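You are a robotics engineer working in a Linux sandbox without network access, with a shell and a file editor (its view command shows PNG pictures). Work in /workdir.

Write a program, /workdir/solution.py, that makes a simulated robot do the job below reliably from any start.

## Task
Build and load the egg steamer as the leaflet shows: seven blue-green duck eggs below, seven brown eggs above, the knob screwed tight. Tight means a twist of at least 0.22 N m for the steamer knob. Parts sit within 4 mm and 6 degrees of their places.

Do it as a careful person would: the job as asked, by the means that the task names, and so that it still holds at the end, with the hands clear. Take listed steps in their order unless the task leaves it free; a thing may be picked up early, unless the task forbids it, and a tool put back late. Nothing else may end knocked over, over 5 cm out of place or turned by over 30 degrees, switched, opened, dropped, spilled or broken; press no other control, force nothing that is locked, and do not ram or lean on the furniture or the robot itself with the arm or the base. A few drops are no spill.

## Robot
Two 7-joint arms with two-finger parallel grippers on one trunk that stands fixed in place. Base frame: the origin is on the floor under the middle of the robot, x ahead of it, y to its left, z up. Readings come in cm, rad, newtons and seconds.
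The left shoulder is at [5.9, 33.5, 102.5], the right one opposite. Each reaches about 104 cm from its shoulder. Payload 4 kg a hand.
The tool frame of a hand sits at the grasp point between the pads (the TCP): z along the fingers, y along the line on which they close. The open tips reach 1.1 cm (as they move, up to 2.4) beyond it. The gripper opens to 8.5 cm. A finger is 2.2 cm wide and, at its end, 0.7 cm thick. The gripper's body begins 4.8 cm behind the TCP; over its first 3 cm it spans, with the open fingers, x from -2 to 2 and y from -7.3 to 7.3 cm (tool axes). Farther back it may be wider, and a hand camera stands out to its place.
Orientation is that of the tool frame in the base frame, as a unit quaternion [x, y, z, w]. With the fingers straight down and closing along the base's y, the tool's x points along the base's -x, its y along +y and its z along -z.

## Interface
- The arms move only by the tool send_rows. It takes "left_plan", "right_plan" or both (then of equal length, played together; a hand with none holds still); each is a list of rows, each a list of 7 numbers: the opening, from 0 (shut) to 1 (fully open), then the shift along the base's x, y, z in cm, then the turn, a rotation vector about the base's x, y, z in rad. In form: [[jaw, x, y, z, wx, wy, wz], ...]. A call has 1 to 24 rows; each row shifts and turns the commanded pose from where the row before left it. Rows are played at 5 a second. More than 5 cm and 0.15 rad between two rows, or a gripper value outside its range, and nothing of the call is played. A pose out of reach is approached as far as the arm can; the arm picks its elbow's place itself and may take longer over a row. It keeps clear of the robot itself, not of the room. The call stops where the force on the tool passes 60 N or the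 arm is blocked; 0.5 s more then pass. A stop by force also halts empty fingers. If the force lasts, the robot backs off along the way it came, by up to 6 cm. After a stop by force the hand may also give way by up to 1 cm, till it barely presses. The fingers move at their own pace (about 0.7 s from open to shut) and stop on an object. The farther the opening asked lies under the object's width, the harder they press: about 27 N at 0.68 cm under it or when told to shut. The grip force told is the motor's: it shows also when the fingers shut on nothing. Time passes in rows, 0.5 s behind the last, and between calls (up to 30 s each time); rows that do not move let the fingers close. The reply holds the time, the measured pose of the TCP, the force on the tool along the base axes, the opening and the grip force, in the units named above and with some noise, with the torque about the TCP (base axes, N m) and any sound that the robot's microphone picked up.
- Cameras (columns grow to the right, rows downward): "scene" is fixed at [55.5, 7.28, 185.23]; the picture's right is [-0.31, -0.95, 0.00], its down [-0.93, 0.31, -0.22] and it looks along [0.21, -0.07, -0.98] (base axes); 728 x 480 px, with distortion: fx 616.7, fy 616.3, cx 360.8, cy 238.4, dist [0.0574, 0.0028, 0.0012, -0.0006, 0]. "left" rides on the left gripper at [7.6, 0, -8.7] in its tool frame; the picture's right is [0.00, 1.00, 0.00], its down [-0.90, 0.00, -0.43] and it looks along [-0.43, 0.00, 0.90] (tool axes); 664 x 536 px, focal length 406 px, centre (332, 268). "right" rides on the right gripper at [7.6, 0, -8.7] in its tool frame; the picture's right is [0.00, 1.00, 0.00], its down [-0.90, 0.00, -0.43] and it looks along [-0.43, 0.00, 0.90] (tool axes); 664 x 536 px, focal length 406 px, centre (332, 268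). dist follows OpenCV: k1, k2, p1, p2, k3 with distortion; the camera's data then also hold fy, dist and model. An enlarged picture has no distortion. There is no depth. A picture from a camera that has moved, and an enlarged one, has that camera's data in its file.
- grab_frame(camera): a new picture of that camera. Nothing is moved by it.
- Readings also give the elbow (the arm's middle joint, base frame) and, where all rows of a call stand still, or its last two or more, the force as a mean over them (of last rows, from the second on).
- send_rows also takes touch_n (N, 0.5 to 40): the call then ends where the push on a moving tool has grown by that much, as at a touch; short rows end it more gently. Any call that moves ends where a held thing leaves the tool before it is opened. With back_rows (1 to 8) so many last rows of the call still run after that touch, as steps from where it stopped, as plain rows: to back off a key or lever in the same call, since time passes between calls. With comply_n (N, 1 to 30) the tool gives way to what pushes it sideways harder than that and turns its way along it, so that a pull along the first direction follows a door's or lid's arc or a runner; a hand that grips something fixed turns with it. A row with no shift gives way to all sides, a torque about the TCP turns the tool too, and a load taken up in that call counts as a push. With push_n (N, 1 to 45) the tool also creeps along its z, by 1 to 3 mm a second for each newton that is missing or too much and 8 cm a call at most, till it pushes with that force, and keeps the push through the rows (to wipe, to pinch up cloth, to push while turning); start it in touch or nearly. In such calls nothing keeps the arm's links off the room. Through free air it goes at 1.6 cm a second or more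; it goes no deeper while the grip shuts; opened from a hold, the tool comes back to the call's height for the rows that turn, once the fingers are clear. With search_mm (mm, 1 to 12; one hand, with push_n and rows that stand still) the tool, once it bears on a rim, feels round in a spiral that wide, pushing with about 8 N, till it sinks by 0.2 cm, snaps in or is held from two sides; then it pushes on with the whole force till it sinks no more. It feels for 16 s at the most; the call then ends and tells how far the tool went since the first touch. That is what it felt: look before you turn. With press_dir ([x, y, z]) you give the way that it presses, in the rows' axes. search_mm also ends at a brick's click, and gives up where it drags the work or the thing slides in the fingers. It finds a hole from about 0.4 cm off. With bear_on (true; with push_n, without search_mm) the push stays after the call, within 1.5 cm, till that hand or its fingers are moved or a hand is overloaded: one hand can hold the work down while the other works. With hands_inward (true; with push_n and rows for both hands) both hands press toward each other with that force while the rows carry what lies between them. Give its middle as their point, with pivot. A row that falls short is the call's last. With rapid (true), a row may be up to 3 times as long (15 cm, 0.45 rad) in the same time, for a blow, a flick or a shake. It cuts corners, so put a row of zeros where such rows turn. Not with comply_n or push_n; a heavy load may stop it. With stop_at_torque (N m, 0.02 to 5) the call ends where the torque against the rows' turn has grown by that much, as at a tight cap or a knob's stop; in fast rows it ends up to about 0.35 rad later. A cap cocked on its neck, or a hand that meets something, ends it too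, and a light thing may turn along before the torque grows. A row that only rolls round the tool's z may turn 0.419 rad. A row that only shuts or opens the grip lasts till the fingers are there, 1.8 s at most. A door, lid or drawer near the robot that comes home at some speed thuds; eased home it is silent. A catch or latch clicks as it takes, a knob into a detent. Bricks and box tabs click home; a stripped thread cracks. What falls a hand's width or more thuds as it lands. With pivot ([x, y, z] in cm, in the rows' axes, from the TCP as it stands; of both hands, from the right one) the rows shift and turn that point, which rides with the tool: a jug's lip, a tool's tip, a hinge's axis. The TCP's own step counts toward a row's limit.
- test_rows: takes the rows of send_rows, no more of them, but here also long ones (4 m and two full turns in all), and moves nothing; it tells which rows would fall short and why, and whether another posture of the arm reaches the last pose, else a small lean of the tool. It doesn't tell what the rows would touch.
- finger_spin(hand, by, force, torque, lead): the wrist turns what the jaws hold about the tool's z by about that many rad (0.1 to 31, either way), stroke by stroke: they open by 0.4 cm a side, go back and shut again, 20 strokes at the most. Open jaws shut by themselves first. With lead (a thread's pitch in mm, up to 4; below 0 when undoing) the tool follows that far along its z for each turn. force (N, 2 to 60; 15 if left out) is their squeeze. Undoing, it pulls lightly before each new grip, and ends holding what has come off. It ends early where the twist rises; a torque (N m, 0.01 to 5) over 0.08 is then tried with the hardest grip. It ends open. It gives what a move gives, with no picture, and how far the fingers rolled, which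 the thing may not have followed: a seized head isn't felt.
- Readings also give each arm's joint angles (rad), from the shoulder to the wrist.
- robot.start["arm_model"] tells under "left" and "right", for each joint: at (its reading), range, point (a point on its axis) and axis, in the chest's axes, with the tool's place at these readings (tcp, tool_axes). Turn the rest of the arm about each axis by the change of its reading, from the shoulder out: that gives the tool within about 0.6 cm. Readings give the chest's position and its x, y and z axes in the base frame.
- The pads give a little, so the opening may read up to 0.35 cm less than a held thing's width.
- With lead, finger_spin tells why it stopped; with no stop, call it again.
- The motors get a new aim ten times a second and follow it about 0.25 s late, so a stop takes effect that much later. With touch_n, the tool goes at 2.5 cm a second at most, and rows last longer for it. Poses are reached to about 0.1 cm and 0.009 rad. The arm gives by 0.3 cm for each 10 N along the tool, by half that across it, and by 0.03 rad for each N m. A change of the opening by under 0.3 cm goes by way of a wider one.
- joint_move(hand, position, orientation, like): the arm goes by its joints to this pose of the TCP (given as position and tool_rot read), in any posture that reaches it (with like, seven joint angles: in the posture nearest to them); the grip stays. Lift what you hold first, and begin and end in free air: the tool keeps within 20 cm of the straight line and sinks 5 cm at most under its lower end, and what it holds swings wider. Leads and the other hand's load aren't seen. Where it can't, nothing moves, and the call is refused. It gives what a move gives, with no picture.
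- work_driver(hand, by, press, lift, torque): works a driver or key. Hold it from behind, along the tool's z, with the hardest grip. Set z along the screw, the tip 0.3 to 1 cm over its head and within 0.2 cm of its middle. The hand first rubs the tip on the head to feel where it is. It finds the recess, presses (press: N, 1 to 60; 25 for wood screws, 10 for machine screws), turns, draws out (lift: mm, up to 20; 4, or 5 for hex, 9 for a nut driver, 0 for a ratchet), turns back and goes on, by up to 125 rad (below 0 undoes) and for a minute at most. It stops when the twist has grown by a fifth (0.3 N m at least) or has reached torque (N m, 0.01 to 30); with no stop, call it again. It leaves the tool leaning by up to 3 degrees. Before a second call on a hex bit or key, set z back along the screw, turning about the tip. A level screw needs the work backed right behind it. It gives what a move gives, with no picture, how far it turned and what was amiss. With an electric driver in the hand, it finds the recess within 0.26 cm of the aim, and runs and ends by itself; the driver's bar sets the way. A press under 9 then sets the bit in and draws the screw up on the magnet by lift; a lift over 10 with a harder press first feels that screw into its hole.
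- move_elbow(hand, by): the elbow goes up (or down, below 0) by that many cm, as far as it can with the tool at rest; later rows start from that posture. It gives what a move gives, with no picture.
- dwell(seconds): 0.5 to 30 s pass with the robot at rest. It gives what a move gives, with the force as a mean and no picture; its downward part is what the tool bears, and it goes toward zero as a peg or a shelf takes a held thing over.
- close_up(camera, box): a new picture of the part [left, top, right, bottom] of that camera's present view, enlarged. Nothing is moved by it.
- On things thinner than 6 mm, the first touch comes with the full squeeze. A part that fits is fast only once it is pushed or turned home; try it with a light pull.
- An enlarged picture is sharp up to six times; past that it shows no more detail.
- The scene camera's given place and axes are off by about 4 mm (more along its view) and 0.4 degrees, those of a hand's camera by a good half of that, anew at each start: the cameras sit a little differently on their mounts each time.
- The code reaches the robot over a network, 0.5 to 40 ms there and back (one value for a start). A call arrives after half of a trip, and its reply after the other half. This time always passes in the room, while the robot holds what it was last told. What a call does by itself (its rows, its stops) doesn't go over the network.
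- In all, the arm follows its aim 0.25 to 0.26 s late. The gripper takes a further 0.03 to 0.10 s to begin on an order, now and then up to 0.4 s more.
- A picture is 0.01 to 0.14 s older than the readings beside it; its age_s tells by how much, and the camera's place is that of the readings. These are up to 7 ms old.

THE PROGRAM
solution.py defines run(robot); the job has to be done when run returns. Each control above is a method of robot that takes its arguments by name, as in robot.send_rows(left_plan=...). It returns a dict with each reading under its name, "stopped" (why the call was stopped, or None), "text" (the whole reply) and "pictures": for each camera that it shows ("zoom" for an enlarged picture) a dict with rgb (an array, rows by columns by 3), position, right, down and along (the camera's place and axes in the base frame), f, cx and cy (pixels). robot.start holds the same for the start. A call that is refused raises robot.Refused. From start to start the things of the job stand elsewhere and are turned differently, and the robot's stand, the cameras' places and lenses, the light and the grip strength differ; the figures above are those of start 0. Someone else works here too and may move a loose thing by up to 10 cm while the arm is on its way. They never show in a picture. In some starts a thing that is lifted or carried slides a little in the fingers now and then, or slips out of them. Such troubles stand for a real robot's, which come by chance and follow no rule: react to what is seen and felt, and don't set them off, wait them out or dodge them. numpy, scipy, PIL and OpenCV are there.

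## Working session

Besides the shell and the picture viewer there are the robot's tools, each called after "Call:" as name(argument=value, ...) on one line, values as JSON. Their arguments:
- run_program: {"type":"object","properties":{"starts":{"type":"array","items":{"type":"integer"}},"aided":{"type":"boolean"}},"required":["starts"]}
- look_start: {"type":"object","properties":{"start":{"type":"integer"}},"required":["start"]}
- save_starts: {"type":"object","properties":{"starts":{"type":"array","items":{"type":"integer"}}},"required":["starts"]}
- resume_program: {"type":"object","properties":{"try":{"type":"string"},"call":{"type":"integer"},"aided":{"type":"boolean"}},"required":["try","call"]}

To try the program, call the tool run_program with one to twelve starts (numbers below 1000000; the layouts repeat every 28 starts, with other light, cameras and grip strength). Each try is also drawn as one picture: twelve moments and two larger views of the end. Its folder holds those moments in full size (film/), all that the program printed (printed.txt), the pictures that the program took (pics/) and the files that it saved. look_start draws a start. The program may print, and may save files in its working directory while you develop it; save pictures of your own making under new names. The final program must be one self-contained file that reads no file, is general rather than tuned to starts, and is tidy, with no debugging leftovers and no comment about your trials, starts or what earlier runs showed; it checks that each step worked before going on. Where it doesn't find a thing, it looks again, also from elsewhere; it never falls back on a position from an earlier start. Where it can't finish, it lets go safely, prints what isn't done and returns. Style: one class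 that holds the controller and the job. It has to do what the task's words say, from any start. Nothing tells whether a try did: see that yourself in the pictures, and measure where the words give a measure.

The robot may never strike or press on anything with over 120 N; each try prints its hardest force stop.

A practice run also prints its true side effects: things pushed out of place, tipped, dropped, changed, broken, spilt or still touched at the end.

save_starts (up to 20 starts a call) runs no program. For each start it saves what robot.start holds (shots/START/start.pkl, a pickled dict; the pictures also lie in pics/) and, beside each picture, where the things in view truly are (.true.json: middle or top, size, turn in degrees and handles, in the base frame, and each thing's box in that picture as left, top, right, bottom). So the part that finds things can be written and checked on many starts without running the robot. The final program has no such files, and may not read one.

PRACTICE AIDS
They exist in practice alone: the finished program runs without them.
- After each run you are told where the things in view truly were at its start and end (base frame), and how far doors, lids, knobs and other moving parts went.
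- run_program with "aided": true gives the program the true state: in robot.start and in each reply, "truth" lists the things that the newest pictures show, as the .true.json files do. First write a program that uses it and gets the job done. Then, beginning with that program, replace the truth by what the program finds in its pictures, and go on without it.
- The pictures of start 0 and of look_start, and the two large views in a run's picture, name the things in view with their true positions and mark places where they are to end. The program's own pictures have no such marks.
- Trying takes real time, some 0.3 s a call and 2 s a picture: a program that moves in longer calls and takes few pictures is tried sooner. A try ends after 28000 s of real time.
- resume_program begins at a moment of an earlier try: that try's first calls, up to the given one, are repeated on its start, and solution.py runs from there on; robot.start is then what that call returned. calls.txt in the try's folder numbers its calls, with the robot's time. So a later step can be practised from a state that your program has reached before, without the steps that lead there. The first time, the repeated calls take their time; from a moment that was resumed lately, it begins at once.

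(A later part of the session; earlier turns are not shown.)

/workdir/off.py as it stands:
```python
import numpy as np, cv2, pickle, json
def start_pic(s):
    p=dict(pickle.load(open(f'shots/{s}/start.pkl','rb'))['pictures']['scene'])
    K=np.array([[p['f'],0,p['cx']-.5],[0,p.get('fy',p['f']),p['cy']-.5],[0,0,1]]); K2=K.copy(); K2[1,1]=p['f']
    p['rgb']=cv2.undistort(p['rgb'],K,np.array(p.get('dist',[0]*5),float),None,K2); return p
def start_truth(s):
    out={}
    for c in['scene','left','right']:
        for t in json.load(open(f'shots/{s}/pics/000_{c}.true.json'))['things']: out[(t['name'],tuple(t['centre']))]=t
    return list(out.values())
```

```bash
cd /workdir && cat src/e_looking.py
```

```text
    # ------------------------------------------------------------ looking

    def camera_at(self, hand, pose):
        """Place and axes of a hand's camera at a pose, with that hand's own blind spots."""
        width = grip_width(self.held) if self.held else self.jaw[hand]
        return carried(changed(self.cameras[hand], blockers=hand_balls(width)), pose)

    def look(self, camera, balls=None):
        """A new view from a camera: the whole of it, or the part that shows the balls."""
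        if camera in SIDES:
            expected = self.camera_at(camera, self.pose(camera))
        else:
            joints = [(self.shoulder[hand], self.state[hand + '_elbow'],
                       backed(self.pose(hand), WRIST_BACK)[0], self.pose(hand)[0]) for hand in SIDES]
            expected = changed(self.cameras[camera], blockers=np.vstack(
                [chain(a, b, 7.5, 8) for arm in joints for a, b in zip(arm, arm[1:])]))
        box = np.array([(0, 0), expected.size])
        if balls is not None:
            pixels = project(expected, balls[:, :3])
            margin = (balls[:, 3].max() + 3) * pixels_per_cm(expected, balls[:, :3].mean(0))
            part = np.clip([pixels.min(0) - margin, pixels.max(0) + margin], *box)
            box = part if np.ptp(part, axis=0).min() > 50 else box
        self.call('close_up', camera=camera, box=box.astype(int).flatten().tolist())
        view = make_view(self.state['pictures']['zoom'], expected.blockers)
        return remounted(view, self.mounts[camera])

    def past_others(self, view, thing):
        """The view with blind spots for all that may hide a part of this thing."""
        others = self.things() + ([in_room(self.held, self.pose(self.hand))] if self.held else [])
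        balls = [balls_of(other) - [0, 0, 0, .25] for other in others
                 if other.kind not in ('foot', 'board', 'unknown') and apart(other.middle, thing.middle) < 25
                 and np.linalg.norm(other.middle - thing.middle) > .01]
        return changed(view, blockers=np.vstack([view.blockers, *balls]))

    def find(self, thing, view, span, spins=(0,), freedom=RESTING):
        """A thing as the view shows it, near where it is expected."""
        found = locate(thing, self.past_others(view, thing), span, spins, freedom)
        if found.score < .5:
            raise RuntimeError(f'the {thing.kind} is not where it was expected')
        return found

    def face(self, thing, distance, tilts, hands=SIDES, roll=0):
        """Brings a hand's camera to where it sees a thing well."""
        options = []
        for hand, offset, tilt in product(hands, range(-60, 61, 20), tilts):
            azimuth = bearing(thing.middle - self.shoulder[hand]) + offset
            rotation = tool_frame(azimuth, tilt) @ spin(roll)
            camera = remounted(self.camera_at(hand, (np.zeros(3), rotation)), self.mounts[hand])
            pose = thing.middle - camera.eye - distance * camera.axes[:, 2], rotation
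            gap = self.clearance([pose], hand_balls(self.jaw[hand])).min()
            effort = strain(self.shoulder[hand], pose)
            if gap > 1.5 and effort < 1:
                view = self.past_others(self.camera_at(hand, pose), thing)
                seen = in_sight(view, outline(thing, view.eye)[:, :3]).mean()
                cost = (effort - 3 * seen + abs(offset) / 200 + abs(tilt - tilts[0]) / 60
                        + .5 * self.is_parked(hand))
                options.append(SimpleNamespace(cost=cost, hand=hand, pose=pose))
        self.go_to_best(options)

    def view_of(self, thing, *placing):
        self.face(thing, *placing)
        return self.look(self.hand, balls_of(thing))

    def calibrate(self):
        """Finds how each camera sits on its mount, from its views of the plates."""
        plates = [thing for thing in self.loose if thing.kind == 'plate']
        for hand in SIDES:
            plate = min(plates, key=lambda thing: apart(thing.middle, self.shoulder[hand]))
            views = [self.view_of(plate, 30, tilts, [hand], roll)
                     for tilts, roll in (((35, 25), 45), ((58, 48), 0), ((35, 25), -45))]
            rough = locate(plate, views[1], 2.5, (-3, 0, 3))
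            x = fit(lambda x: [(remounted(view, x[:6]), moved(rough, x[6:])) for view in views],
                    np.r_[MOUNTING, RESTING], [.9, .6, .4, .25, .15, .1, .1])
            if min(agreement(remounted(view, x[:6]), moved(rough, x[6:]), .05)[0]
                   for view in views) < .65:
                raise RuntimeError('the plate moved while it was looked at')
            self.mounts[hand] += x[:6]
            vars(plate).update(vars(moved(rough, x[6:])))
            self.park(hand)
        view = self.look('scene')
        self.mounts['scene'] += fit(lambda x: [(remounted(view, x), plate) for plate in plates],
                                    MOUNTING * 4, [1.5, 1, .7, .5, .3, .3])

    def overviews(self):
        """Views of the table: from the scene camera, then from the hands at several places."""
        for hand in (self.hand, *SIDES):
            self.park(hand)
        yield self.look('scene')
        for x, y in ((62, 22), (62, -22), (82, 25), (82, -25), (68, 0), (62, 45), (62, -45)):
            self.face(make_thing('plate', (x, y, TABLE_HEIGHT + 1)), 42, (40, 30, 55))
            yield self.look(self.hand)

    def note(self, found):
        """Keeps those of the things found that don't lie where another thing is known to be."""
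        for thing in found:
            if not any(apart(thing.middle, other.middle) < min(thing.radius, other.radius, 5)
                       for other in self.loose + self.stack
                       if (other.kind in FLAT) == (thing.kind in FLAT) and other.kind != 'unknown'):
                self.loose.append(thing)

    def missing(self, kinds):
        return [kind for kind in kinds if self.to_do.count(kind)
                > sum(thing.kind == kind for thing in self.loose)]

    def top_disc(self):
        return [part for part in self.stack if part.kind in ('foot', 'plate')][-1]

    def shift_steamer(self, shift):
        for part in self.stack:
            part.middle = part.middle + shift * [1, 1, 0]

    def find_steamer(self, view):
        """Finds the foot, or the plate that covers it; tells whether it showed."""
        if not self.stack:
            foot = make_thing('foot', (0, 0, TABLE_HEIGHT + ROUND['foot'][1] / 2))
            for foot in find_discs(view, foot)[:1]:
                rod = make_thing('rod', (*foot.middle[:2], TABLE_HEIGHT + ROUND['rod'][1] / 2))
                self.stack = [foot, rod]
            return bool(self.stack)
        disc = self.top_disc()
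        for found in find_discs(view, disc):
            if apart(found.middle, disc.middle) < 14:
                self.shift_steamer(found.middle - disc.middle)
                disc.frame = found.frame
                return True
        return False

    def find_large_things(self, view):
        self.note(find_discs(view, make_thing('plate', (0, 0, TABLE_HEIGHT + 1))))
        masks = colour_masks(view, SPECK_HEIGHT)
        for kind in ('red tray', 'blue tray'):
            self.note(find_flat(view, kind, masks[kind]))
        trays = [thing for thing in self.loose if 'tray' in thing.kind]
        brown = colour_masks(view, TABLE_HEIGHT + FLAT['board'][2])['brown']
        for tray in trays:
            brown &= ~covered(outline(tray, view.eye))
        self.note(find_flat(view, 'board', brown))
        masks = colour_masks(view, TABLE_HEIGHT + 3.6)
        for kind, colour in (('duck egg', 'duck egg'), ('hen egg', 'brown')):
            self.note(egg for egg in find_eggs(view, kind, masks[colour], trays)
                      if not self.stack or apart(egg.middle, self.stack[0].middle) > 11)

    def find_small_parts(self, overview):
        """Looks closely at each speck in a view till all small parts are told apart."""
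        masks = colour_masks(overview, SPECK_HEIGHT)
        specks = [make_thing('unknown', (*point[:2], TABLE_HEIGHT + ROUND['unknown'][1] / 2))
                  for point in find_specks(overview, masks, self.things())]
        boards = [thing for thing in self.loose if thing.kind == 'board']
        self.loose += specks
        for speck in specks:
            point = np.r_[speck.middle[:2], SPECK_HEIGHT]
            sight = chain(*(at_height(overview, point, TABLE_HEIGHT + z) for z in (0, 6.3)), .7, 9)
            known = any(gaps(sight, thing).min() < 0 for thing in self.loose
                        if thing.kind in SMALL_PARTS)
            if self.missing(SMALL_PARTS) and not known:
                view = self.past_others(self.view_of(speck, 23, (65, 50, 35)), speck)
                best = max(readings_of(view, point, boards), key=lambda part: part.score)
                if best.score > .6:
                    self.note([best])
        self.loose = [thing for thing in self.loose if thing.kind != 'unknown']

    def survey(self, kinds):
        """Finds the steamer and the things of these kinds anew, looking on till none is missing."""
        steamer_seen, self.loose = False, []
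        for view in self.overviews():
            steamer_seen = steamer_seen or self.find_steamer(view)
            self.find_large_things(view)
            if set(self.missing(kinds)) & set(SMALL_PARTS):
                self.find_small_parts(view)
            if steamer_seen and not self.missing(kinds):
                return
        raise RuntimeError('not found: ' + ', '.join(self.missing(kinds) or ['the steamer']))
```

```bash
cd /workdir && cat src/f_job.py src/z_dev.py; cat lib.py mk py ed.py
```

```text
    # ------------------------------------------------------------ handling

    def grasps(self, thing, hands, tilts, depths):
        """Ways to grip a thing with its axis at one of these tilts to the fingers."""
        options = []
        spares = (.9,) if thing.kind in EGG_IN_TRAY else (1.6, .9)
        for hand, tilt, depth, spare in product(hands, tilts, depths, spares):
            if is_lying(thing):
                hold = gripped(thing, tilt, min(depth, thing.radius - .15))
                ends = [thing] if thing.kind in EGG_IN_TRAY else [thing, flipped(thing)]
                ways = [(end, -UP) for end in ends]
            else:
                hold = gripped(thing, tilt, depth)
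                natural = bearing(thing.middle - self.shoulder[hand])
                ways = [(thing, heading(natural + offset)) for offset in range(-72, 73, 12)]
            for seen_as, forward in ways:
                pose = holding_pose(hold, thing.middle, forward, seen_as.frame[:, 2])
                poses = [backed(pose, back) for back in (0, 1.5, 3.5, HOVER)] + [raised(pose, 4)]
                jaw = grip_width(thing) + spare
                cost = (self.rating(hand, poses, jaw, thing) + .3 * tilts.index(tilt)
                        - 1.5 * depth - .5 * spare + .2 * self.is_parked(hand))
                options.append(SimpleNamespace(
                    cost=cost, hand=hand, jaw=jaw, pose=backed(pose, HOVER), thing=thing,
                    seen_as=seen_as, hold=hold, forward=forward))
        return options

    def pick(self, options):
        """Takes up a thing by the best of these grasps, after a last look at it."""
        grasp = self.go_to_best(options)
        view = self.look(self.hand, balls_of(grasp.thing))
        thing = self.find(grasp.seen_as, view, 1.2, (0, -4, 4))
        pose = holding_pose(grasp.hold, thing.middle, grasp.forward, thing.frame[:, 2])
        self.move(backed(pose, HOVER - 1.5), pose, step=.5, touch_n=4)
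        if np.linalg.norm(self.pose(self.hand)[0] - pose[0]) > .4:
            raise RuntimeError(f'the fingers met something on their way to the {thing.kind}')
        self.grip(grip_width(thing) - GRIPS[thing.kind][2])
        self.loose = [other for other in self.loose if other is not grasp.thing]
        self.held, self.source = in_tool(thing, self.pose(self.hand)), pose
        self.held.middle[1] = 0
        self.check_hold()
        self.move(raised(pose, 3), step=1.5)

    def in_hand(self):
        return in_room(self.held, self.pose(self.hand))

    def review_hold(self, view):
        """Takes from a view how the held thing really sits in the fingers."""
        thing = self.in_hand()
        found = locate(thing, self.past_others(view, thing), .5, freedom=IN_HAND)
        if found.score > .55:
            self.held = in_tool(found, self.pose(self.hand))

    def lower(self, height, step, force):
        """Lowers the held thing's bottom to that height; tells whether it touched before."""
        pose = self.aim[self.hand]
        drop = bottom(in_room(self.held, pose)) - height
        return drop > 0 and self.move(raised(pose, -drop), step=step, touch_n=force)

    def let_go(self, spare):
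        """Opens the fingers by spare, draws back and returns the thing as it was left."""
        thing, self.held = self.in_hand(), None
        self.grip(grip_width(thing) + spare)
        pose = self.aim[self.hand]
        self.move(backed(pose, 3), raised(backed(pose, HOVER), 1.5), step=2.5)
        return thing

    def put_down(self, pose):
        """Sets the held thing down where it rests with the tool at that pose."""
        self.go_to_best([SimpleNamespace(cost=0, hand=self.hand, pose=raised(pose, 3))])
        self.move(raised(pose, .5), raised(pose, -.1), step=.3, touch_n=3)
        self.loose.append(self.let_go(.9))

    # ------------------------------------------------------------ the job

    def start_on_rod(self, seat, depth, turns):
        """Gets the held part's bore over the rod's tip and that deep onto it."""
        rod, jaw = self.stack[1], grip_width(self.held)
        for _ in range(3):
            tip = along(rod, rod.height / 2 + self.held.height / 2)
            options = []
            for offset in turns:
                forward = heading(bearing(tip - self.shoulder[self.hand]) + offset)
                pose = holding_pose(self.held, tip, forward)
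                way = [raised(pose, z) for z in np.linspace(1.2, seat - top(rod), 8)]
                beside = pose[0] + 1.2 * UP - (self.held.radius + 2.2) * forward, pose[1]
                options.append(SimpleNamespace(
                    cost=self.rating(self.hand, way, jaw + 1.4, rod) + abs(offset - turns[0]) / 60,
                    hand=self.hand, pose=beside, forward=forward))
            forward = self.go_to_best(options).forward
            view = self.look(self.hand, np.vstack([balls_of(self.in_hand()), balls_of(rod)[-1:]]))
            self.shift_steamer(self.find(rod, view, 1.2).middle - rod.middle)
            self.review_hold(view)
            pose = holding_pose(self.held, along(rod, rod.height / 2 + self.held.height / 2), forward)
            self.move(raised(pose, 1.1), raised(pose, .6), step=2.5)
            if self.lower(top(rod) - 1.4, .3, 2.5):
                self.call('send_rows', **self.plan([self.aim[self.hand]] * 3), push_n=4,
                          search_mm=3, press_dir=[0, 0, -1])
                self.aim[self.hand] = self.pose(self.hand)
            if bottom(self.in_hand()) < top(rod) - depth:
                return
            self.move(raised(self.aim[self.hand], 2.5), step=1.5)
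        raise RuntimeError(f'the {self.held.kind} does not go onto the rod')

    def seat_height(self):
        return TABLE_HEIGHT + FOOT_FLOOR + sum(part.height for part in self.stack[2:])

    def take_part(self, kind):
        parts = [thing for thing in self.loose if thing.kind == kind]
        if kind == 'plate':
            parts = [max(parts, key=lambda plate: plate.middle[1])]
        self.pick([grasp for part in parts for grasp in self.grasps(part, SIDES, *GRIPS[kind][:2])])

    def thread(self, kind):
        """Slides a spacer, plate or sleeve down the rod onto what is there."""
        seat = self.seat_height()
        self.take_part(kind)
        self.start_on_rod(seat, .6, (0, -15, 15, -30, 30))
        for _ in range(5):
            if not self.lower(seat + .45, .5, 4):
                break
            self.call('send_rows', **self.plan([self.aim[self.hand]] * 4), comply_n=1.5)
            self.aim[self.hand] = self.pose(self.hand)
        self.lower(seat - .6, .15, 2.5)
        if abs(bottom(self.in_hand()) - seat) > .45:
            raise RuntimeError(f'the {kind} does not reach its seat')
        part = self.let_go(1.4)
        middle = *self.stack[1].middle[:2], seat + part.height / 2
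        self.stack.append(make_thing(kind, middle, spin(bearing(part.frame[:, 0]))))

    def review_plate(self, plate, view):
        found = self.find(plate, view, .8, (0, -3, 3, -6, 6, -10, 10), ROCKING)
        self.shift_steamer(found.middle - plate.middle)
        plate.frame = found.frame

    def load_egg(self, kind):
        """Stands an egg in the near hole of the top plate and turns the next hole near with it."""
        plate, lower_plate = self.top_disc(), self.stack[3]
        eggs = [thing for thing in self.loose if thing.kind == kind]
        if not plate.eggs:
            plate.loader = 'left' if eggs[0].middle[1] > plate.middle[1] else 'right'
        hand, last = plate.loader, len(plate.eggs) == 6
        if last and plate is not lower_plate:
            near = min(eggs_of(lower_plate), key=lambda egg: apart(egg.middle, self.shoulder[hand]))
            self.face(near, 26, (78, 70), [hand])
            self.review_plate(lower_plate, self.look(hand, balls_of(lower_plate)))
        tilts, depths, _ = GRIPS[kind]
        self.pick([grasp for egg in eggs
                   for grasp in self.grasps(egg, [hand], tilts, depths[-1:] if last else depths)])

        home = bearing(plate.middle - self.shoulder[hand]) - 10 * SIDES[hand]

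        def inward(index):
            return bearing(plate.middle - hole(plate, index))

        def seated(offset):
            egg = egg_in(plate, index, kind)
            return holding_pose(self.held, egg.middle, heading(inward(index) + offset),
                                egg.frame[:, 2])

        index = min(set(range(7)) - set(plate.eggs), key=lambda k: abs(wrap(inward(k) - home)))
        options = []
        for offset in range(-25, 26, 5):
            pose = seated(offset)
            cost = self.rating(hand, [pose, backed(pose, 2), raised(pose, 3)], grip_width(self.held) + .5)
            options.append(SimpleNamespace(
                cost=cost + abs(offset + 15 * SIDES[hand]) / 100, hand=hand, offset=offset,
                pose=(pose[0] + 6.5 * UP - 5 * heading(inward(index)), pose[1])))
        offset = self.go_to_best(options).offset
        view = self.look(hand)
        self.review_plate(plate, view)
        self.review_hold(view)
        pose = seated(offset)
        self.move(raised(pose, 5.5), raised(pose, 3), step=2.5)
        if self.move(raised(pose, .45), step=.5, touch_n=4):
            raise RuntimeError(f'the {kind} does not go into its hole')
        if not last:
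            angle = wrap(home - inward(index)) + SIDES[hand] * HOLE_ANGLE
        else:
            angle = wrap(bearing(lower_plate.frame[:, 0]) - bearing(plate.frame[:, 0]), HOLE_ANGLE)
        if abs(angle) > 1:
            if self.move(*[swung(raised(pose, .45), plate.middle, share * angle)
                           for share in np.linspace(0, 1, 9)[1:]], step=2, touch_n=7):
                angle = wrap(bearing(plate.middle - self.in_hand().middle) - inward(index))
            plate.frame = spin(angle) @ plate.frame
        self.lower(bottom(egg_in(plate, index, kind)) - .05, .15, 3)
        plate.eggs[index] = kind
        self.let_go(.5)

    def screw_knob(self):
        """Starts the knob on the rod, runs it down stroke by stroke and tightens it."""
        seat = self.seat_height()
        self.take_part('knob')
        self.start_on_rod(seat, .45, (35, 20, 0))
        knob = make_thing('knob', self.in_hand().middle)
        natural = bearing(knob.middle - self.shoulder[self.hand])
        hold = gripped(knob, 50, 1.9)
        hold.middle += .5 * hold.frame[:, 2]

        def arc(held, start, end):
            return [holding_pose(held, knob.middle, heading(natural + angle))
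                    for angle in np.linspace(start, end, 13)[1:]]

        def angle_now():
            return tool_angles(self.aim[self.hand][1])[0] - natural

        def regrip(angle):
            self.held = None
            self.grip(grip_width(knob) + .9)
            self.move(*arc(hold, angle_now(), angle))
            self.grip(0)
            self.held = hold
            self.check_hold()

        reach = next(angle for angle in range(50, 0, -5)
                     if strain(self.shoulder[self.hand], arc(hold, 0, angle)[-1]) < .8)
        for _ in range(3600 // (2 * reach)):
            start = angle_now()
            firm = self.move(*arc(self.held, start, -reach), stop_at_torque=.15)
            knob.middle[2] = max(knob.middle[2] - THREAD_PITCH * (start - angle_now()) / 360,
                                 seat + knob.height / 2)
            if firm and bottom(knob) < seat + .35:
                break
            regrip(reach)
        for torque in (.34, .29, .25):
            regrip(20)
            if self.move(*arc(hold, 20, -20), step=.4, stop_at_torque=torque):
                self.stack.append(self.let_go(1.4))
                return
        raise RuntimeError('the knob does not get tight')

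    def make_safe(self):
        """After a step has failed: sets down what is still held and lifts the hand clear."""
        hand = self.hand
        self.aim[hand] = self.pose(hand)
        if self.held and self.state[hand + '_gripper_width'] > grip_width(self.held) - .35:
            rod, thing = self.stack[1], self.in_hand()
            if apart(thing.middle, rod.middle) < 1.5:
                self.move(raised(self.aim[hand], max(top(rod) + 1.5 - bottom(thing), 0)), step=1)
            elif apart(self.aim[hand][0], self.source[0]) > 1:
                self.move(raised(self.aim[hand], 4), step=1.5)
            self.put_down(self.source)
        self.held = None
        self.grip(self.state[hand + '_gripper_width'] + .8)
        self.move(backed(self.aim[hand], 4), step=1.5)

    def do_job(self):
        failures, calibrated, surveyed = 0, False, False
        while self.to_do and failures < 4:
            kind = self.to_do[0]
            try:
                if not calibrated:
                    self.survey(['plate'])
                    self.calibrate()
                    calibrated = True
                if not surveyed:
                    self.survey(set(self.to_do))
                    surveyed = True
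                if kind in EGG_IN_TRAY:
                    self.load_egg(kind)
                elif kind == 'knob':
                    self.screw_knob()
                else:
                    self.thread(kind)
                self.to_do.pop(0)
                failures = 0
            except (RuntimeError, self.robot.Refused) as trouble:
                print(f'At the {kind}: {trouble}.')
                failures, surveyed = failures + 1, False
                self.make_safe()
        for hand in (self.hand, *SIDES):
            self.park(hand)
        print('Not done: ' + ', '.join(self.to_do) if self.to_do else 'The steamer is built.')


def run(robot):
    EggSteamer(robot).do_job()


# ======== development only ========
import pickle, time, os
np.set_printoptions(precision=2, suppress=True, linewidth=200)
_log = None
def log(*a):
    global _log
    _log = _log or open('log.txt', 'w')
    print(*a, file=_log, flush=True)
def wrapm(name, after=None, before=None):
    f = getattr(EggSteamer, name)
    def g(self, *a, **k):
        if before: before(self, *a, **k)
        r = f(self, *a, **k)
        if after: after(self, r, *a, **k)
        return r
    setattr(EggSteamer, name, g)
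def lean(t): return round(float(np.degrees(np.arccos(min(1, abs(t.frame[2, 2]))))), 1)
def _call(self, r, control, **k):
    self.n = getattr(self, 'n', 0) + 1
    s, h = self.state, self.hand
    if control in ('close_up', 'grab_frame'): log(f"  t={s['t']} {control} {k.get('camera')}"); return
    extra = {a: b for a, b in k.items() if not a.endswith('_plan') and a not in ('position', 'orientation', 'like')}
    n = len(k.get(h + '_plan', []))
    notes = [l[:110] for l in s['text'].split('\n') if not l.startswith(('t:', 'left_', 'right_', 'chest', 'truth', 'left joints', 'right joints'))]
    log(f"  t={s['t']} {control[:5]} {h[0]} n={n} {np.array(s[h+'_position'])} {tool_angles(self.pose(h)[1]).round()} F{s[h+'_wrist_force']} T{s[h+'_wrist_torque']} w{s[h+'_gripper_width']} g{s[h+'_grip_force']} q{np.round(s[h+'_joint angles'],1)}", extra or '', notes or '')
wrapm('call', _call)
def _look(self, view, camera, balls=None):
    self.nv = getattr(self, 'nv', 0) + 1
    if SAVE_VIEWS:
        pickle.dump(dict(view=changed(view, rgb=view.rgb.astype('u1'), shade=None, fields={}), loose=self.loose, stack=self.stack, held=self.held, pose=self.pose(self.hand), balls=balls, t=self.state['t']), open(f'v{self.nv:03d}.pkl', 'wb'))
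    log(f'  view {self.nv}')
    if 'truth' in self.state and camera == 'scene' and balls is None: show_truth(self)
wrapm('look', _look)
def show_truth(self, names=('',)):
    for t in self.state.get('truth') or []:
        if any(n in t['name'] for n in names): log('    T', t['name'], t['centre'], 'yaw', t['yaw'], 'tilt', t['tilt'])
def _find(self, found, thing, view, span, spins=(0,), freedom=RESTING):
    log(f'    find {thing.kind} score {found.score:.2f} at {found.middle} d {found.middle - thing.middle} turn {np.degrees(turn_between(thing.frame, found.frame))}')
wrapm('find', _find)
def _survey(self, r, kinds):
    log('survey', self.mounts)
    for t in self.stack + self.loose: log(f'    S {t.kind} {t.middle} yaw {bearing(t.frame[:, 2 if is_lying(t) else 0]):.0f} lean {lean(t)} score {t.score:.2f}')
wrapm('survey', _survey)
_readings = readings_of
def readings_of(view, point, boards):
    r = _readings(view, point, boards)
    log('    speck', point, [(p.kind, lean(p), round(float(p.middle[2]), 1), round(float(p.score), 2)) for p in sorted(r, key=lambda p: -p.score)[:4]])
    return r
wrapm('travel', lambda self, r, goal: r or log('    NO WAY', self.hand, goal[0], tool_angles(goal[1])))
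SAVE_VIEWS = True
def _review(self, r, view):
    log(f'    hold {self.held.kind} {self._h0.middle} -> d {self.held.middle - self._h0.middle} turn {np.degrees(turn_between(self._h0.frame, self.held.frame))}')
wrapm('review_hold', _review, lambda self, view: setattr(self, '_h0', self.held))
def _best(self, o, options):
    if hasattr(o, 'hold'): log(f"    grasp {o.thing.kind} {o.hand} cost {o.cost:.2f} jaw {o.jaw:.1f} hold {o.hold.middle} tilt {np.degrees(np.arccos(-o.hold.frame[2,2])):.0f} of {sum(p.cost < np.inf for p in options)}")
    if hasattr(o, 'offset'): log(f"    offset {o.offset} cost {o.cost:.2f}")
wrapm('go_to_best', _best)
def _step(self, *a): log(f"STEP {self.to_do[0]} {len(STEPS) - len(self.to_do)} t={self.state['t']} wall={time.time() - T0:.0f}")
def _after(self, r, *a):
    if 'truth' in self.robot.start and (self.to_do[1:2] != self.to_do[:1]):
        self.call('grab_frame', camera='scene'); show_truth(self)
for _n in ('thread', 'load_egg', 'screw_knob'): wrapm(_n, _after, _step)
def _safe(self):
    import traceback
    log('TROUBLE', traceback.format_exc())
    if STOP_AT_TROUBLE: raise SystemExit
wrapm('make_safe', None, _safe)
T0 = time.time()
STOP_AT_TROUBLE = False
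import glob,os,pickle,json,time
_here=os.path.dirname(os.path.abspath(__file__))
open(_here+'/tmp/all.py','w').write(''.join(open(_f).read() for _f in sorted(glob.glob(_here+'/src/[a-w]_*.py')))); exec(compile(open(_here+'/tmp/all.py').read(),_here+'/tmp/all.py','exec'))
np.set_printoptions(precision=2,suppress=True,linewidth=170)
from off import start_pic,start_truth
def load_pic(f):
    j=json.load(open(f[:-4]+'.json')); j['rgb']=cv2.imread(f)[...,::-1].copy(); return j
def overlay(view,things,scale=2,text=True):
    im=cv2.resize(np.clip(view.rgb,0,255).astype('u1')[...,::-1],None,fx=scale,fy=scale,interpolation=cv2.INTER_CUBIC)
    for t in things:
        _,px,_,seen=traced(view,t)
        for p,s in zip(px,seen):
            if s: cv2.circle(im,tuple(np.clip((p+.5)*scale*8-4,-1e5,1e5).astype(int).tolist()),8,(255,0,255),-1,cv2.LINE_AA,3)
        if text: cv2.putText(im,f'{t.kind[:5]} {t.score:.2f}',tuple(np.clip(project(view,t.middle)*scale,-1e5,1e5).astype(int).tolist()),0,.4,(0,255,255),1,cv2.LINE_AA)
    return im
def load_view(run,n):
    d=pickle.load(open(f'runs/{run}/v{n:03d}.pkl','rb')); v=d['view']; v.rgb=v.rgb.astype('f4'); v.shade=cv2.GaussianBlur(np.log(v.rgb+25),(0,0),.8); return SimpleNamespace(**d)
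def sheet(ims,cols,out='tmp/m1.png',w=620):
    ims=[cv2.resize(i,None,fx=min(w/i.shape[1],w*.81/i.shape[0]),fy=min(w/i.shape[1],w*.81/i.shape[0]),interpolation=cv2.INTER_AREA) for i in ims]
    h=max(i.shape[0] for i in ims); M=np.zeros((h*((len(ims)+cols-1)//cols),w*cols,3),'u1')
    for k,i in enumerate(ims): M[k//cols*h:k//cols*h+i.shape[0],k%cols*w:k%cols*w+i.shape[1]]=i
    cv2.imwrite(out,M)
#!/bin/bash
cd /workdir; cat src/[a-w]_*.py src/z_dev.py "$@" > solution.py; python3 -c "import solution"; date
#!/bin/bash
PYTHONPATH=/workdir:$PYTHONPATH exec python3 "$@"
def edit(f,*pairs):
    s=open('/workdir/src/'+f).read()
    for a,b in zip(pairs[::2],pairs[1::2]):
        assert s.count(a)==1,(s.count(a),a)
        s=s.replace(a,b)
    open('/workdir/src/'+f,'w').write(s)
```

```bash
cd /workdir && ls runs | tail -8; cut -c1-230 runs/015_start11/log.txt | grep -v '^    T ' | sed -n 1,200p | grep -n -A60 STEP | head -120
```

```text
014_start1
014_start11
014_start4
014_start8
015_start0
015_start1
015_start11
015_start4
```

```bash
cd /workdir && cat tmp/t_v.py tmp/t_plan.py; grep -n "T .*egg" runs/015_start0/log.txt | sed -n '1,200p' | tail -30 | cut -c1-120; nproc
```

```text
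from lib import *
import sys
ims=[]
for a in sys.argv[2:]:
    run,ns=a.split(':')
    for n in ns.split(','):
        d=load_view(run,int(n)); ims.append(overlay(d.view,[t for t in d.loose+d.stack+([in_room(d.held,d.pose)] if d.held else []) if t.kind!='unknown'],1,False))
sheet(ims,int(sys.argv[1]))
from lib import *
class R: pass
def job_from(run,n,s):
    d=load_view(run,n); r=R(); r.start=pickle.load(open(f'shots/{s}/start.pkl','rb')); j=EggSteamer(r); j.loose=[t for t in d.loose if t.kind!='unknown']; j.stack=d.stack; return j,d
if __name__=='__main__':
    j,d=job_from('014_start4',13,4)
    for t in j.loose:
        if t.kind in GRIPS:
            t0=time.time(); o=sorted(j.grasps(t,SIDES if t.kind not in EGG_IN_TRAY else ['left' if t.middle[1]>0 else 'right'],*GRIPS[t.kind][:2]),key=lambda o:o.cost); b=o[0]
            print(t.kind,t.middle,sum(p.cost<np.inf for p in o),len(o),b.hand,round(b.cost,2),tool_angles(b.pose[1]),b.hold.middle,round(b.jaw,1),round(time.time()-t0,1))
857:    T hen egg [62.5, -26.7, 77.5] yaw -47.0 tilt 90
858:    T hen egg [62.1, -32.9, 77.5] yaw 39.0 tilt 90
859:    T hen egg [61.7, -39.1, 77.4] yaw -151.0 tilt 90
860:    T hen egg [68.3, -24.0, 77.5] yaw 16.0 tilt 90
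932:    T duck egg [84.3, 9.5, 78.8] yaw -2.0 tilt 91
933:    T duck egg [88.5, -3.1, 78.7] yaw -4.0 tilt 89
934:    T duck egg [91.7, 1.9, 78.8] yaw -95.0 tilt 92
935:    T duck egg [89.9, 7.5, 78.7] yaw 34.0 tilt 89
936:    T duck egg [82.6, -3.6, 78.8] yaw -178.0 tilt 91
937:    T duck egg [78.5, 0.6, 78.7] yaw 158.0 tilt 91
938:    T duck egg [79.3, 6.5, 78.8] yaw -79.0 tilt 89
939:    T egg plate [85.0, 2.8, 78.0] yaw -72.0 tilt 0
941:    T hen egg [63.0, -20.5, 77.4] yaw 86.0 tilt 90
942:    T hen egg [62.5, -26.7, 77.5] yaw -47.0 tilt 90
943:    T hen egg [62.1, -32.9, 77.5] yaw 39.0 tilt 90
944:    T hen egg [61.7, -39.1, 77.4] yaw -151.0 tilt 90
945:    T hen egg [68.3, -24.0, 77.5] yaw 16.0 tilt 90
1017:    T duck egg [84.3, 9.5, 78.8] yaw -2.0 tilt 91
1018:    T duck egg [88.5, -3.1, 78.7] yaw -4.0 tilt 89
1019:    T duck egg [91.7, 1.9, 78.8] yaw -95.0 tilt 92
1020:    T duck egg [89.9, 7.5, 78.7] yaw 34.0 tilt 89
1021:    T duck egg [82.6, -3.6, 78.8] yaw -178.0 tilt 91
1022:    T duck egg [78.5, 0.6, 78.7] yaw 158.0 tilt 91
1023:    T duck egg [79.3, 6.5, 78.8] yaw -79.0 tilt 89
1024:    T egg plate [85.0, 2.8, 78.0] yaw -72.0 tilt 0
1026:    T hen egg [63.0, -20.5, 77.4] yaw 86.0 tilt 90
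1027:    T hen egg [62.5, -26.7, 77.5] yaw -47.0 tilt 90
1028:    T hen egg [62.1, -32.9, 77.5] yaw 39.0 tilt 90
1029:    T hen egg [61.7, -39.1, 77.4] yaw -151.0 tilt 90
1030:    T hen egg [68.3, -24.0, 77.5] yaw 16.0 tilt 90
2
```

```bash
cd /workdir && grep -v '^    T ' runs/015_start11/log.txt | grep -v "^    S .*egg" | grep -v "^  File\|^    self\.\|^    r = \|\^\^" | cut -c1-190 | sed -n '20,130p'
```

```text
  t=30.4 close_up left
  view 4
  t=35.8 send_ l n=14 [37.98 43.09 98.02] [ 0.  0. -0.] F[-0.6, -0.1, 0.1] T[0.03, -0.03, 0.01] w8.53 g0.0 q[-0.1  0.1  0.2  1.9 -0.   1.1  0.3]  
  t=39.8 send_ r n=14 [ 83.05 -34.82  92.22] [-49.  24.  26.] F[-0.7, 0.4, -0.4] T[0.03, -0.03, 0.01] w8.51 g0.1 q[ 0.1  0.8  0.2  1.2 -0.3  0.5 -0.5]  
  t=39.8 close_up right
  view 5
  t=42.9 send_ r n=9 [ 77.66 -31.63  89.39] [ 1. 58. -0.] F[1.1, 0.5, 0.6] T[0.0, 0.04, 0.0] w8.51 g0.1 q[ 0.   0.8  0.   1.8  0.  -0.5 -0.1]  
  t=42.9 close_up right
  view 6
  t=45.9 send_ r n=9 [ 82.9  -27.56  92.23] [ 52.  24. -26.] F[-0.4, 0.5, 0.3] T[0.0, -0.01, -0.02] w8.51 g0.0 q[-0.1  0.9 -0.3  1.2  0.5  0.6  0.4]  
  t=45.9 close_up right
  view 7
  t=50.8 send_ r n=15 [ 37.98 -42.94  97.8 ] [ 0.  0. -0.] F[-0.5, -0.3, 0.4] T[0.0, 0.01, 0.02] w8.51 g0.1 q[-0.4  0.1 -0.1  1.9  0.   1.1  0.3]  
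  t=50.8 close_up scene
  view 8
  t=50.8 close_up scene
  view 9
  t=60.0 send_ l n=16 [43.67 -4.48 85.09] [ 2. 65.  1.] F[0.1, -0.2, 0.0] T[0.01, 0.03, 0.0] w8.53 g0.1 q[ 1.1  0.9 -0.4  2.   1.8  1.4 -2.8]  
  t=60.0 close_up left
  view 10
    speck [54.   -4.25 76.  ] [('knob', 0.0, 75.1, 0.74), ('short spacer', 90.0, 74.9, 0.33), ('short spacer', 0.0, 75.1, 0.24), ('sleeve', 0.0, 76.2, 0.21)]
  t=65.7 send_ l n=4 [42.45  0.06 84.95] [ 5. 65.  0.] F[0.0, -0.7, -0.6] T[-0.02, 0.0, 0.02] w8.53 g0.0 q[ 1.1  0.9 -0.4  2.1  1.7  1.4 -3. ]  
  t=65.7 close_up left
  view 11
    speck [53.  1. 76.] [('sleeve', 0.0, 76.2, 0.92), ('long spacer', 0.0, 76.8, 0.65), ('sleeve', 90.0, 75.1, 0.44), ('short spacer', 90.0, 74.9, 0.38)]
  t=73.4 send_ l n=13 [56.57 12.57 87.32] [-45.  50.  -0.] F[-0.2, 1.2, 0.1] T[0.03, -0.01, 0.0] w8.53 g0.0 q[-0.5  0.9 -1.   2.2  2.9  0.3 -2.1]  
  t=73.4 close_up left
  view 12
    speck [62.25  7.   76.  ] [('short spacer', 90.0, 74.9, 0.57), ('long spacer', 90.0, 74.9, 0.29), ('knob', 0.0, 75.1, 0.27), ('sleeve', 90.0, 75.1, 0.21)]
  t=78.5 send_ l n=6 [57.51  2.78 84.93] [-54.  65.  -0.] F[-0.7, 0.7, 0.7] T[0.03, -0.02, -0.01] w8.53 g0.0 q[-0.5  1.5 -1.2  2.1  3.   0.6 -1.6]  
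  t=78.5 close_up left
  view 13
    speck [63.75 -5.75 76.  ] [('long spacer', 0.0, 76.7, 0.84), ('sleeve', 0.0, 76.2, 0.53), ('sleeve', 90.0, 75.1, 0.4), ('short spacer', 90.0, 74.9, 0.39)]
  t=84.8 send_ l n=10 [ 51.08  24.47 104.86] [-12.  40.   0.] F[-0.6, -0.1, -0.2] T[0.02, 0.01, 0.05] w8.53 g0.0 q[-1.1  0.6 -1.8  2.1  1.3  0.9 -1.1]  
  t=84.8 close_up left
  view 14
  t=98.4 send_ l n=15 [89.64 47.26 85.13] [ 9. 65. -0.] F[0.7, 0.6, -0.2] T[-0.01, 0.04, 0.01] w8.53 g0.1 q[-0.7  1.4 -1.1  1.4  2.6  0.7 -1.6]  
  t=98.4 close_up left
  view 15
    speck [99.75 48.75 76.  ] [('short spacer', 90.0, 74.9, 0.31), ('sleeve', 90.0, 75.1, 0.29), ('long spacer', 90.0, 74.9, 0.26), ('knob', 0.0, 75.2, 0.19)]
  t=106.7 send_ l n=15 [56.66 12.83 87.23] [-45.  50.  -0.] F[0.3, 0.2, -0.2] T[-0.03, -0.01, 0.01] w8.53 g0.0 q[-0.6  1.1 -1.2  2.2  2.5  0.5 -1.5]  
  t=106.7 close_up left
  view 16
    speck [62.5  7.  76. ] [('short spacer', 90.0, 74.9, 0.56), ('long spacer', 90.0, 74.9, 0.28), ('knob', 0.0, 75.1, 0.26), ('sleeve', 90.0, 75.1, 0.18)]
  t=112.5 send_ l n=14 [89.06 45.09 84.93] [ 8. 65.  0.] F[0.5, 0.0, 0.4] T[0.0, 0.01, 0.04] w8.53 g0.0 q[-0.7  1.4 -1.2  1.4  2.7  0.7 -1.7]  
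  t=112.5 close_up left
  view 17
    speck [99.5  46.75 76.  ] [('long spacer', 90.0, 74.9, 0.38), ('sleeve', 90.0, 75.1, 0.32), ('short spacer', 90.0, 74.9, 0.31), ('short spacer', 0.0, 75.1, 0.16)]
  t=116.2 send_ l n=2 [88.77 43.41 84.78] [ 7. 65.  0.] F[-0.2, -1.1, -0.2] T[0.02, 0.02, 0.02] w8.53 g0.1 q[-0.7  1.4 -1.2  1.4  2.7  0.7 -1.7]  
  t=116.2 close_up left
  view 18
    speck [99.25 44.75 76.  ] [('long spacer', 90.0, 74.9, 0.35), ('short spacer', 90.0, 74.9, 0.29), ('sleeve', 90.0, 75.1, 0.27), ('knob', 0.0, 75.1, 0.25)]
  t=122.5 send_ l n=16 [38.   43.08 98.25] [ 0. -0. -0.] F[0.0, -0.3, -0.1] T[-0.01, 0.01, -0.01] w8.53 g0.0 q[-1.3  0.7 -1.7  1.9  0.7  1.4 -0.6]  
  t=127.5 joint l n=0 [37.95 43.02 98.04] [-0. -0. -0.] F[0.6, -0.3, 0.0] T[0.0, 0.03, 0.01] w8.53 g0.1 q[-0.3  0.1  0.   1.9 -0.   1.1  0.3] {'hand': 'left'} 
  t=133.7 send_ r n=22 [49.02 30.44 84.64] [56. 65.  0.] F[-0.8, -0.1, 0.5] T[0.01, -0.01, -0.01] w8.51 g0.1 q[ 1.4  1.1  0.8  1.7  0.3 -0.8 -0.9]  
  t=133.7 close_up right
  view 19
    speck [54.5  38.75 76.  ] [('short spacer', 90.0, 74.9, 0.23), ('sleeve', 90.0, 75.1, 0.2), ('long spacer', 90.0, 74.9, 0.1), ('long spacer', 0.0, 76.7, 0.09)]
  t=141.5 send_ r n=22 [ 38.09 -43.18  98.04] [0. 0. 0.] F[-1.0, 0.1, -0.3] T[0.02, -0.04, -0.02] w8.51 g0.1 q[-0.5  0.2 -0.2  1.9  0.   1.1  0.3]  
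  t=146.0 send_ l n=16 [88.62 41.83 85.06] [ 7. 65. -1.] F[0.0, 0.5, 0.2] T[0.03, 0.0, 0.0] w8.53 g0.1 q[-0.3  1.1 -0.3  1.5 -0.1 -0.5  0.3]  
  t=146.0 close_up left
  view 20
    speck [99.   42.75 76.  ] [('sleeve', 90.0, 75.1, 0.38), ('short spacer', 0.0, 75.1, 0.2), ('short spacer', 90.0, 74.9, 0.08), ('long spacer', 90.0, 74.9, 0.07)]
  t=153.3 send_ l n=20 [ 54.2  -14.13 104.93] [-45.  40.   0.] F[0.4, 0.3, -0.2] T[0.01, 0.01, -0.01] w8.53 g0.0 q[ 0.9  0.4  0.2  1.5 -0.2  0.5  0.2]  
  t=153.3 close_up left
  view 21
  t=159.6 send_ l n=10 [60.9   2.75 84.92] [-52.  65.  -0.] F[-0.6, 0.5, -0.2] T[-0.02, 0.02, -0.01] w8.53 g0.0 q[-0.4  1.1 -0.8  2.   0.4 -0.6  0.7]  
  t=159.6 close_up left
  view 22
    speck [67.25 -5.5  76.  ] [('short spacer', 90.0, 74.9, 0.38), ('long spacer', 90.0, 74.9, 0.24), ('knob', 0.0, 75.1, 0.22), ('long spacer', 0.0, 76.8, 0.16)]
  t=165.0 send_ l n=11 [ 70.89  26.32 104.71] [-6. 40. -0.] F[0.3, 0.0, -0.4] T[0.01, 0.01, -0.05] w8.53 g0.2 q[ 0.2  0.4  0.1  1.6 -0.2  0.5  0.1]  
  t=165.0 close_up left
  view 23
  t=170.9 send_ l n=9 [62.89 18.04 85.07] [-39.  65.   0.] F[-0.1, -0.7, 0.1] T[-0.02, -0.02, 0.01] w8.53 g0.1 q[-0.6  1.1 -0.8  2.2  0.4 -0.7  0.7]  
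  t=170.9 close_up left
  view 24
    speck [71.25 11.25 76.  ] [('knob', 0.0, 75.1, 0.17), ('long spacer', 90.0, 74.9, 0.12), ('short spacer', 90.0, 74.9, 0.07), ('sleeve', 90.0, 75.1, 0.05)]
  t=176.1 send_ l n=11 [60.87 50.75 84.93] [-7. 65.  1.] F[0.0, 0.2, -0.4] T[-0.03, 0.0, -0.02] w8.53 g0.0 q[-1.2  1.1 -0.8  2.2  0.5 -0.7  0.6]  
  t=176.1 close_up left
  view 25
    speck [71.25 49.5  76.  ] [('long spacer', 90.0, 74.9, 0.04), ('sleeve', 90.0, 75.1, 0.01), ('long spacer', 0.0, 76.8, 0.0), ('short spacer', 90.0, 74.9, 0.0)]
  t=180.0 send_ l n=5 [64.1  43.11 84.8 ] [-14.  65.   0.] F[-0.2, 0.7, 0.8] T[-0.02, -0.02, 0.0] w8.53 g0.1 q[-1.   1.1 -0.8  2.2  0.5 -0.7  0.6]  
  t=180.0 close_up left
  view 26
    speck [74.25 40.75 76.  ] [('sleeve', 90.0, 75.1, 0.16), ('long spacer', 90.0, 74.9, 0.14), ('short spacer', 90.0, 74.9, 0.11), ('knob', 0.0, 75.1, 0.06)]
  t=183.4 send_ l n=3 [62.04 43.04 85.1 ] [-14.  65.   0.] F[-0.7, 0.5, 0.0] T[0.01, 0.0, -0.02] w8.53 g0.2 q[-1.1  1.1 -0.8  2.2  0.5 -0.7  0.7]  
  t=183.4 close_up left
  view 27
    speck [72.25 40.5  76.  ] [('long spacer', 90.0, 74.9, 0.81), ('sleeve', 90.0, 75.1, 0.65), ('short spacer', 90.0, 74.9, 0.42), ('short spacer', 0.0, 75.1, 0.26)]
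  t=187.2 send_ l n=5 [59.41 51.7  85.03] [-4. 65. -1.] F[-0.7, -0.4, 0.2] T[0.0, 0.01, 0.02] w8.53 g0.1 q[-1.2  1.1 -0.8  2.2  0.5 -0.7  0.6]  
  t=187.2 close_up left
  view 28
    speck [69.75 50.75 76.  ] [('long spacer', 90.0, 74.9, 0.01), ('long spacer', 0.0, 76.7, 0.0), ('sleeve', 0.0, 76.2, 0.0), ('knob', 0.0, 75.2, 0.0)]
  t=194.7 send_ l n=20 [ 67.44 -13.53 100.96] [-37.  55.  -0.] F[-0.7, -0.4, -1.5] T[0.0, 0.01, -0.01] w8.53 g0.0 q[ 0.7  0.6  0.1  1.5 -1.1  0.1  1.1]  
  t=194.7 close_up left
  view 29
  t=199.1 send_ l n=8 [ 58.03   5.51 104.86] [-28.  40.   0.] F[0.6, -0.1, -0.7] T[-0.02, 0.02, 0.0] w8.53 g0.0 q[ 1.1  0.3  0.8  1.8 -0.7  0.5  0.6]  
  t=199.1 close_up left
  view 30
  t=206.2 send_ l n=13 [90.83 13.49 84.99] [-14.  65.   0.] F[0.2, -0.1, -0.3] T[0.0, -0.03, 0.0] w8.53 g0.0 q[-0.1  1.3 -0.8  1.3 -0.5 -0.5  1.1]  
  t=206.2 close_up left
  view 31
    speck [101.25  11.25  76.  ] [('sleeve', 90.0, 75.1, 0.36), ('long spacer', 90.0, 74.9, 0.32), ('short spacer', 90.0, 74.9, 0.28), ('knob', 0.0, 75.1, 0.18)]
  t=209.9 send_ l n=3 [92.7  12.91 84.8 ] [-13.  65.   0.] F[-0.5, 0.3, -0.3] T[0.01, 0.02, -0.01] w8.53 g0.0 q[-0.1  1.3 -0.7  1.2 -0.5 -0.5  1.1]  
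  t=209.9 close_up left
  view 32
    speck [103.   10.5  76. ] [('sleeve', 90.0, 75.1, 0.34), ('long spacer', 90.0, 74.9, 0.32), ('short spacer', 90.0, 74.9, 0.31), ('knob', 0.0, 75.1, 0.23)]
  t=213.5 send_ l n=3 [90.23 15.3  85.03] [-12.  65.  -0.] F[-0.7, 0.5, 0.0] T[0.0, 0.01, -0.02] w8.53 g0.0 q[-0.2  1.3 -0.8  1.3 -0.4 -0.5  1.1]  
  t=213.5 close_up left
  view 33
    speck [100.5  13.   76. ] [('sleeve', 90.0, 75.1, 0.35), ('long spacer', 0.0, 76.7, 0.33), ('short spacer', 0.0, 75.1, 0.33), ('long spacer', 90.0, 74.9, 0.31)]
```

```bash
cd /workdir && grep -v '^    T ' runs/015_start11/log.txt | grep -v "^    S .*egg" | grep -v "^  File\|^    self\.\|^    r = \|\^\^" | grep -A14 "^STEP" | cut -c1-200 | head -50; grep "T .*spacer\|T .*board\|T .*knob\|T .*sleeve" runs/015_start11/log.txt | head -6; ./py tmp/t_v.py 3 015_start11:9,12,16,14,15,27
```

```text
STEP short spacer 0 t=373.6 wall=817
  t=381.7 send_ l n=24 [56.53  6.31 81.88] [-150.  -23.    0.] F[0.8, 0.1, -0.8] T[-0.05, -0.02, -0.01] w3.48 g0.1 q[ 0.1  1.1 -1.2  1.6  1.5  1.4  1. ]  
  t=383.4 send_ l n=6 [57.49  6.58 81.32] [-179.  -38.   -0.] F[-0.1, -0.3, -1.1] T[-0.01, -0.02, 0.01] w3.48 g0.0 q[ 0.   1.1 -1.1  1.9  1.9  1.2  1.1]  
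    grasp short spacer left cost 4.66 jaw 3.5 hold [-0.08  0.    2.3 ] tilt 52 of 10
  t=383.4 close_up left
  view 61
    find short spacer score 0.55 at [62.32  6.76 74.94] d [-0.21  0.03 -0.  ] turn [ 0.   -0.   -0.84]
  t=387.0 send_ l n=15 [60.52  6.6  77.26] [-179.  -38.   -0.] F[-0.8, 1.2, 0.7] T[0.03, 0.0, -0.03] w3.48 g0.1 q[ 0.   1.2 -1.   1.8  2.   1.2  1.1] {'touch_n': 4} ['stopped in row 14 (left hand): th
TROUBLE Traceback (most recent call last):
    raise RuntimeError(f'the fingers met something on their way to the {thing.kind}')
RuntimeError: the fingers met something on their way to the short spacer

  t=388.0 send_ l n=1 [60.53  6.64 77.18] [-179.  -38.   -0.] F[0.9, 0.7, 0.3] T[-0.02, 0.0, 0.03] w4.3 g0.3 q[ 0.   1.2 -1.   1.8  2.   1.2  1.1]  
  t=389.7 send_ l n=6 [57.96  6.6  80.45] [-179.  -38.   -0.] F[0.3, -0.1, -0.7] T[0.01, -0.01, -0.01] w4.29 g0.1 q[ 0.   1.1 -1.1  1.9  1.9  1.2  1.1]  
  t=396.0 joint l n=0 [38.   43.02 98.06] [0. 0. 0.] F[-0.8, -0.3, 0.2] T[-0.01, 0.0, 0.03] w4.29 g0.1 q[-0.3  0.1 -0.   1.9  0.   1.1  0.3] {'hand': 'left'} 
--
STEP short spacer 0 t=424.4 wall=918
  t=432.6 send_ l n=24 [56.15  6.44 81.88] [-151.  -23.   -0.] F[-0.7, -0.3, 0.2] T[-0.01, -0.03, 0.02] w3.48 g0.1 q[ 0.1  1.1 -1.2  1.6  1.5  1.4  1. ]  
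  t=434.3 send_ l n=6 [57.13  6.65 81.35] [-179.  -38.    0.] F[-0.9, 0.4, -0.2] T[0.01, -0.02, 0.01] w3.48 g0.1 q[ 0.   1.1 -1.1  1.9  1.9  1.2  1.1]  
    grasp short spacer left cost 4.97 jaw 3.5 hold [-0.08  0.    2.3 ] tilt 52 of 6
  t=434.3 close_up left
  view 68
    find short spacer score 0.54 at [62.27  6.75 74.94] d [-0.19  0.02 -0.  ] turn [-0.    0.   -0.67]
  t=437.9 send_ l n=15 [60.4   6.73 77.28] [-180.  -38.   -0.] F[0.0, -0.3, 2.8] T[-0.02, 0.0, -0.04] w3.48 g0.1 q[ 0.   1.2 -1.   1.9  2.   1.2  1.1] {'touch_n': 4} ['stopped in row 14 (left hand): t
TROUBLE Traceback (most recent call last):
    raise RuntimeError(f'the fingers met something on their way to the {thing.kind}')
RuntimeError: the fingers met something on their way to the short spacer

  t=438.8 send_ l n=1 [60.38  6.72 77.22] [-179.  -38.   -0.] F[-0.2, 0.2, 0.2] T[-0.04, 0.01, 0.03] w4.33 g0.1 q[ 0.   1.2 -1.   1.9  2.   1.2  1.1]  
  t=440.6 send_ l n=6 [57.82  6.71 80.37] [-180.  -38.   -0.] F[0.1, 0.1, -0.8] T[-0.02, 0.0, 0.03] w4.33 g0.0 q[ 0.   1.1 -1.1  1.9  1.9  1.2  1. ]  
  t=446.9 joint l n=0 [38.05 43.01 98.  ] [-0. -0.  0.] F[1.2, -0.4, -0.1] T[0.02, 0.01, -0.02] w4.26 g0.0 q[-0.3  0.1 -0.   1.9  0.   1.1  0.3] {'hand': 'left'} 
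--
STEP short spacer 0 t=470.7 wall=1011
  t=479.5 send_ l n=22 [58.15  6.63 81.85] [-177.  -30.   -0.] F[-1.4, 0.0, -0.3] T[0.02, 0.0, -0.02] w3.45 g0.0 q[ 1.   0.8  0.6  1.8  2.8 -0.2 -0.4]  
    grasp short spacer left cost 3.29 jaw 3.5 hold [-0.21  0.    2.23] tilt 60 of 12
  t=479.5 close_up left
  view 74
    find short spacer score 0.64 at [62.36  6.74 74.94] d [-0.16 -0.11 -0.  ] turn [-0.    0.   -2.09]
  t=483.0 send_ l n=15 [60.87  6.82 77.34] [-179.  -30.    0.] F[-0.2, -0.5, 2.2] T[0.03, -0.03, 0.01] w3.45 g0.1 q[ 0.9  0.9  0.5  1.8  2.5 -0.1 -0.1] {'touch_n': 4} ['stopped in row 14 (left hand): 
TROUBLE Traceback (most recent call last):
    raise RuntimeError(f'the fingers met something on their way to the {thing.kind}')
RuntimeError: the fingers met something on their way to the short spacer

  t=484.7 send_ l n=1 [60.69  6.83 77.32] [-179.  -30.   -0.] F[0.3, -0.2, -0.1] T[0.0, -0.01, -0.02] w4.27 g0.0 q[ 0.9  0.9  0.5  1.8  2.5 -0.2 -0.1]  
  t=486.4 send_ l n=6 [58.65  6.61 80.76] [-179.  -30.   -0.] F[0.0, -0.2, -0.7] T[-0.02, -0.04, 0.03] w4.27 g0.0 q[ 1.   0.8  0.6  1.8  2.6 -0.2 -0.1]  
  t=494.5 joint l n=0 [38.04 43.03 97.99] [0. 0. 0.] F[-0.5, 0.8, 0.5] T[0.02, 0.0, -0.05] w4.27 g0.0 q[-0.3  0.1  0.   1.9 -0.   1.1  0.3] {'hand': 'left'} 
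    T short spacer [62.5, 6.8, 74.9] yaw -89.0 tilt 90
    T long spacer [63.1, -4.8, 76.7] yaw 17.0 tilt 0
    T short spacer [62.5, 6.8, 74.9] yaw -89.0 tilt 90
    T long spacer [63.1, -4.8, 76.7] yaw 17.0 tilt 0
    T short spacer [62.5, 6.8, 74.9] yaw -89.0 tilt 90
    T long spacer [63.1, -4.8, 76.7] yaw 17.0 tilt 0
```

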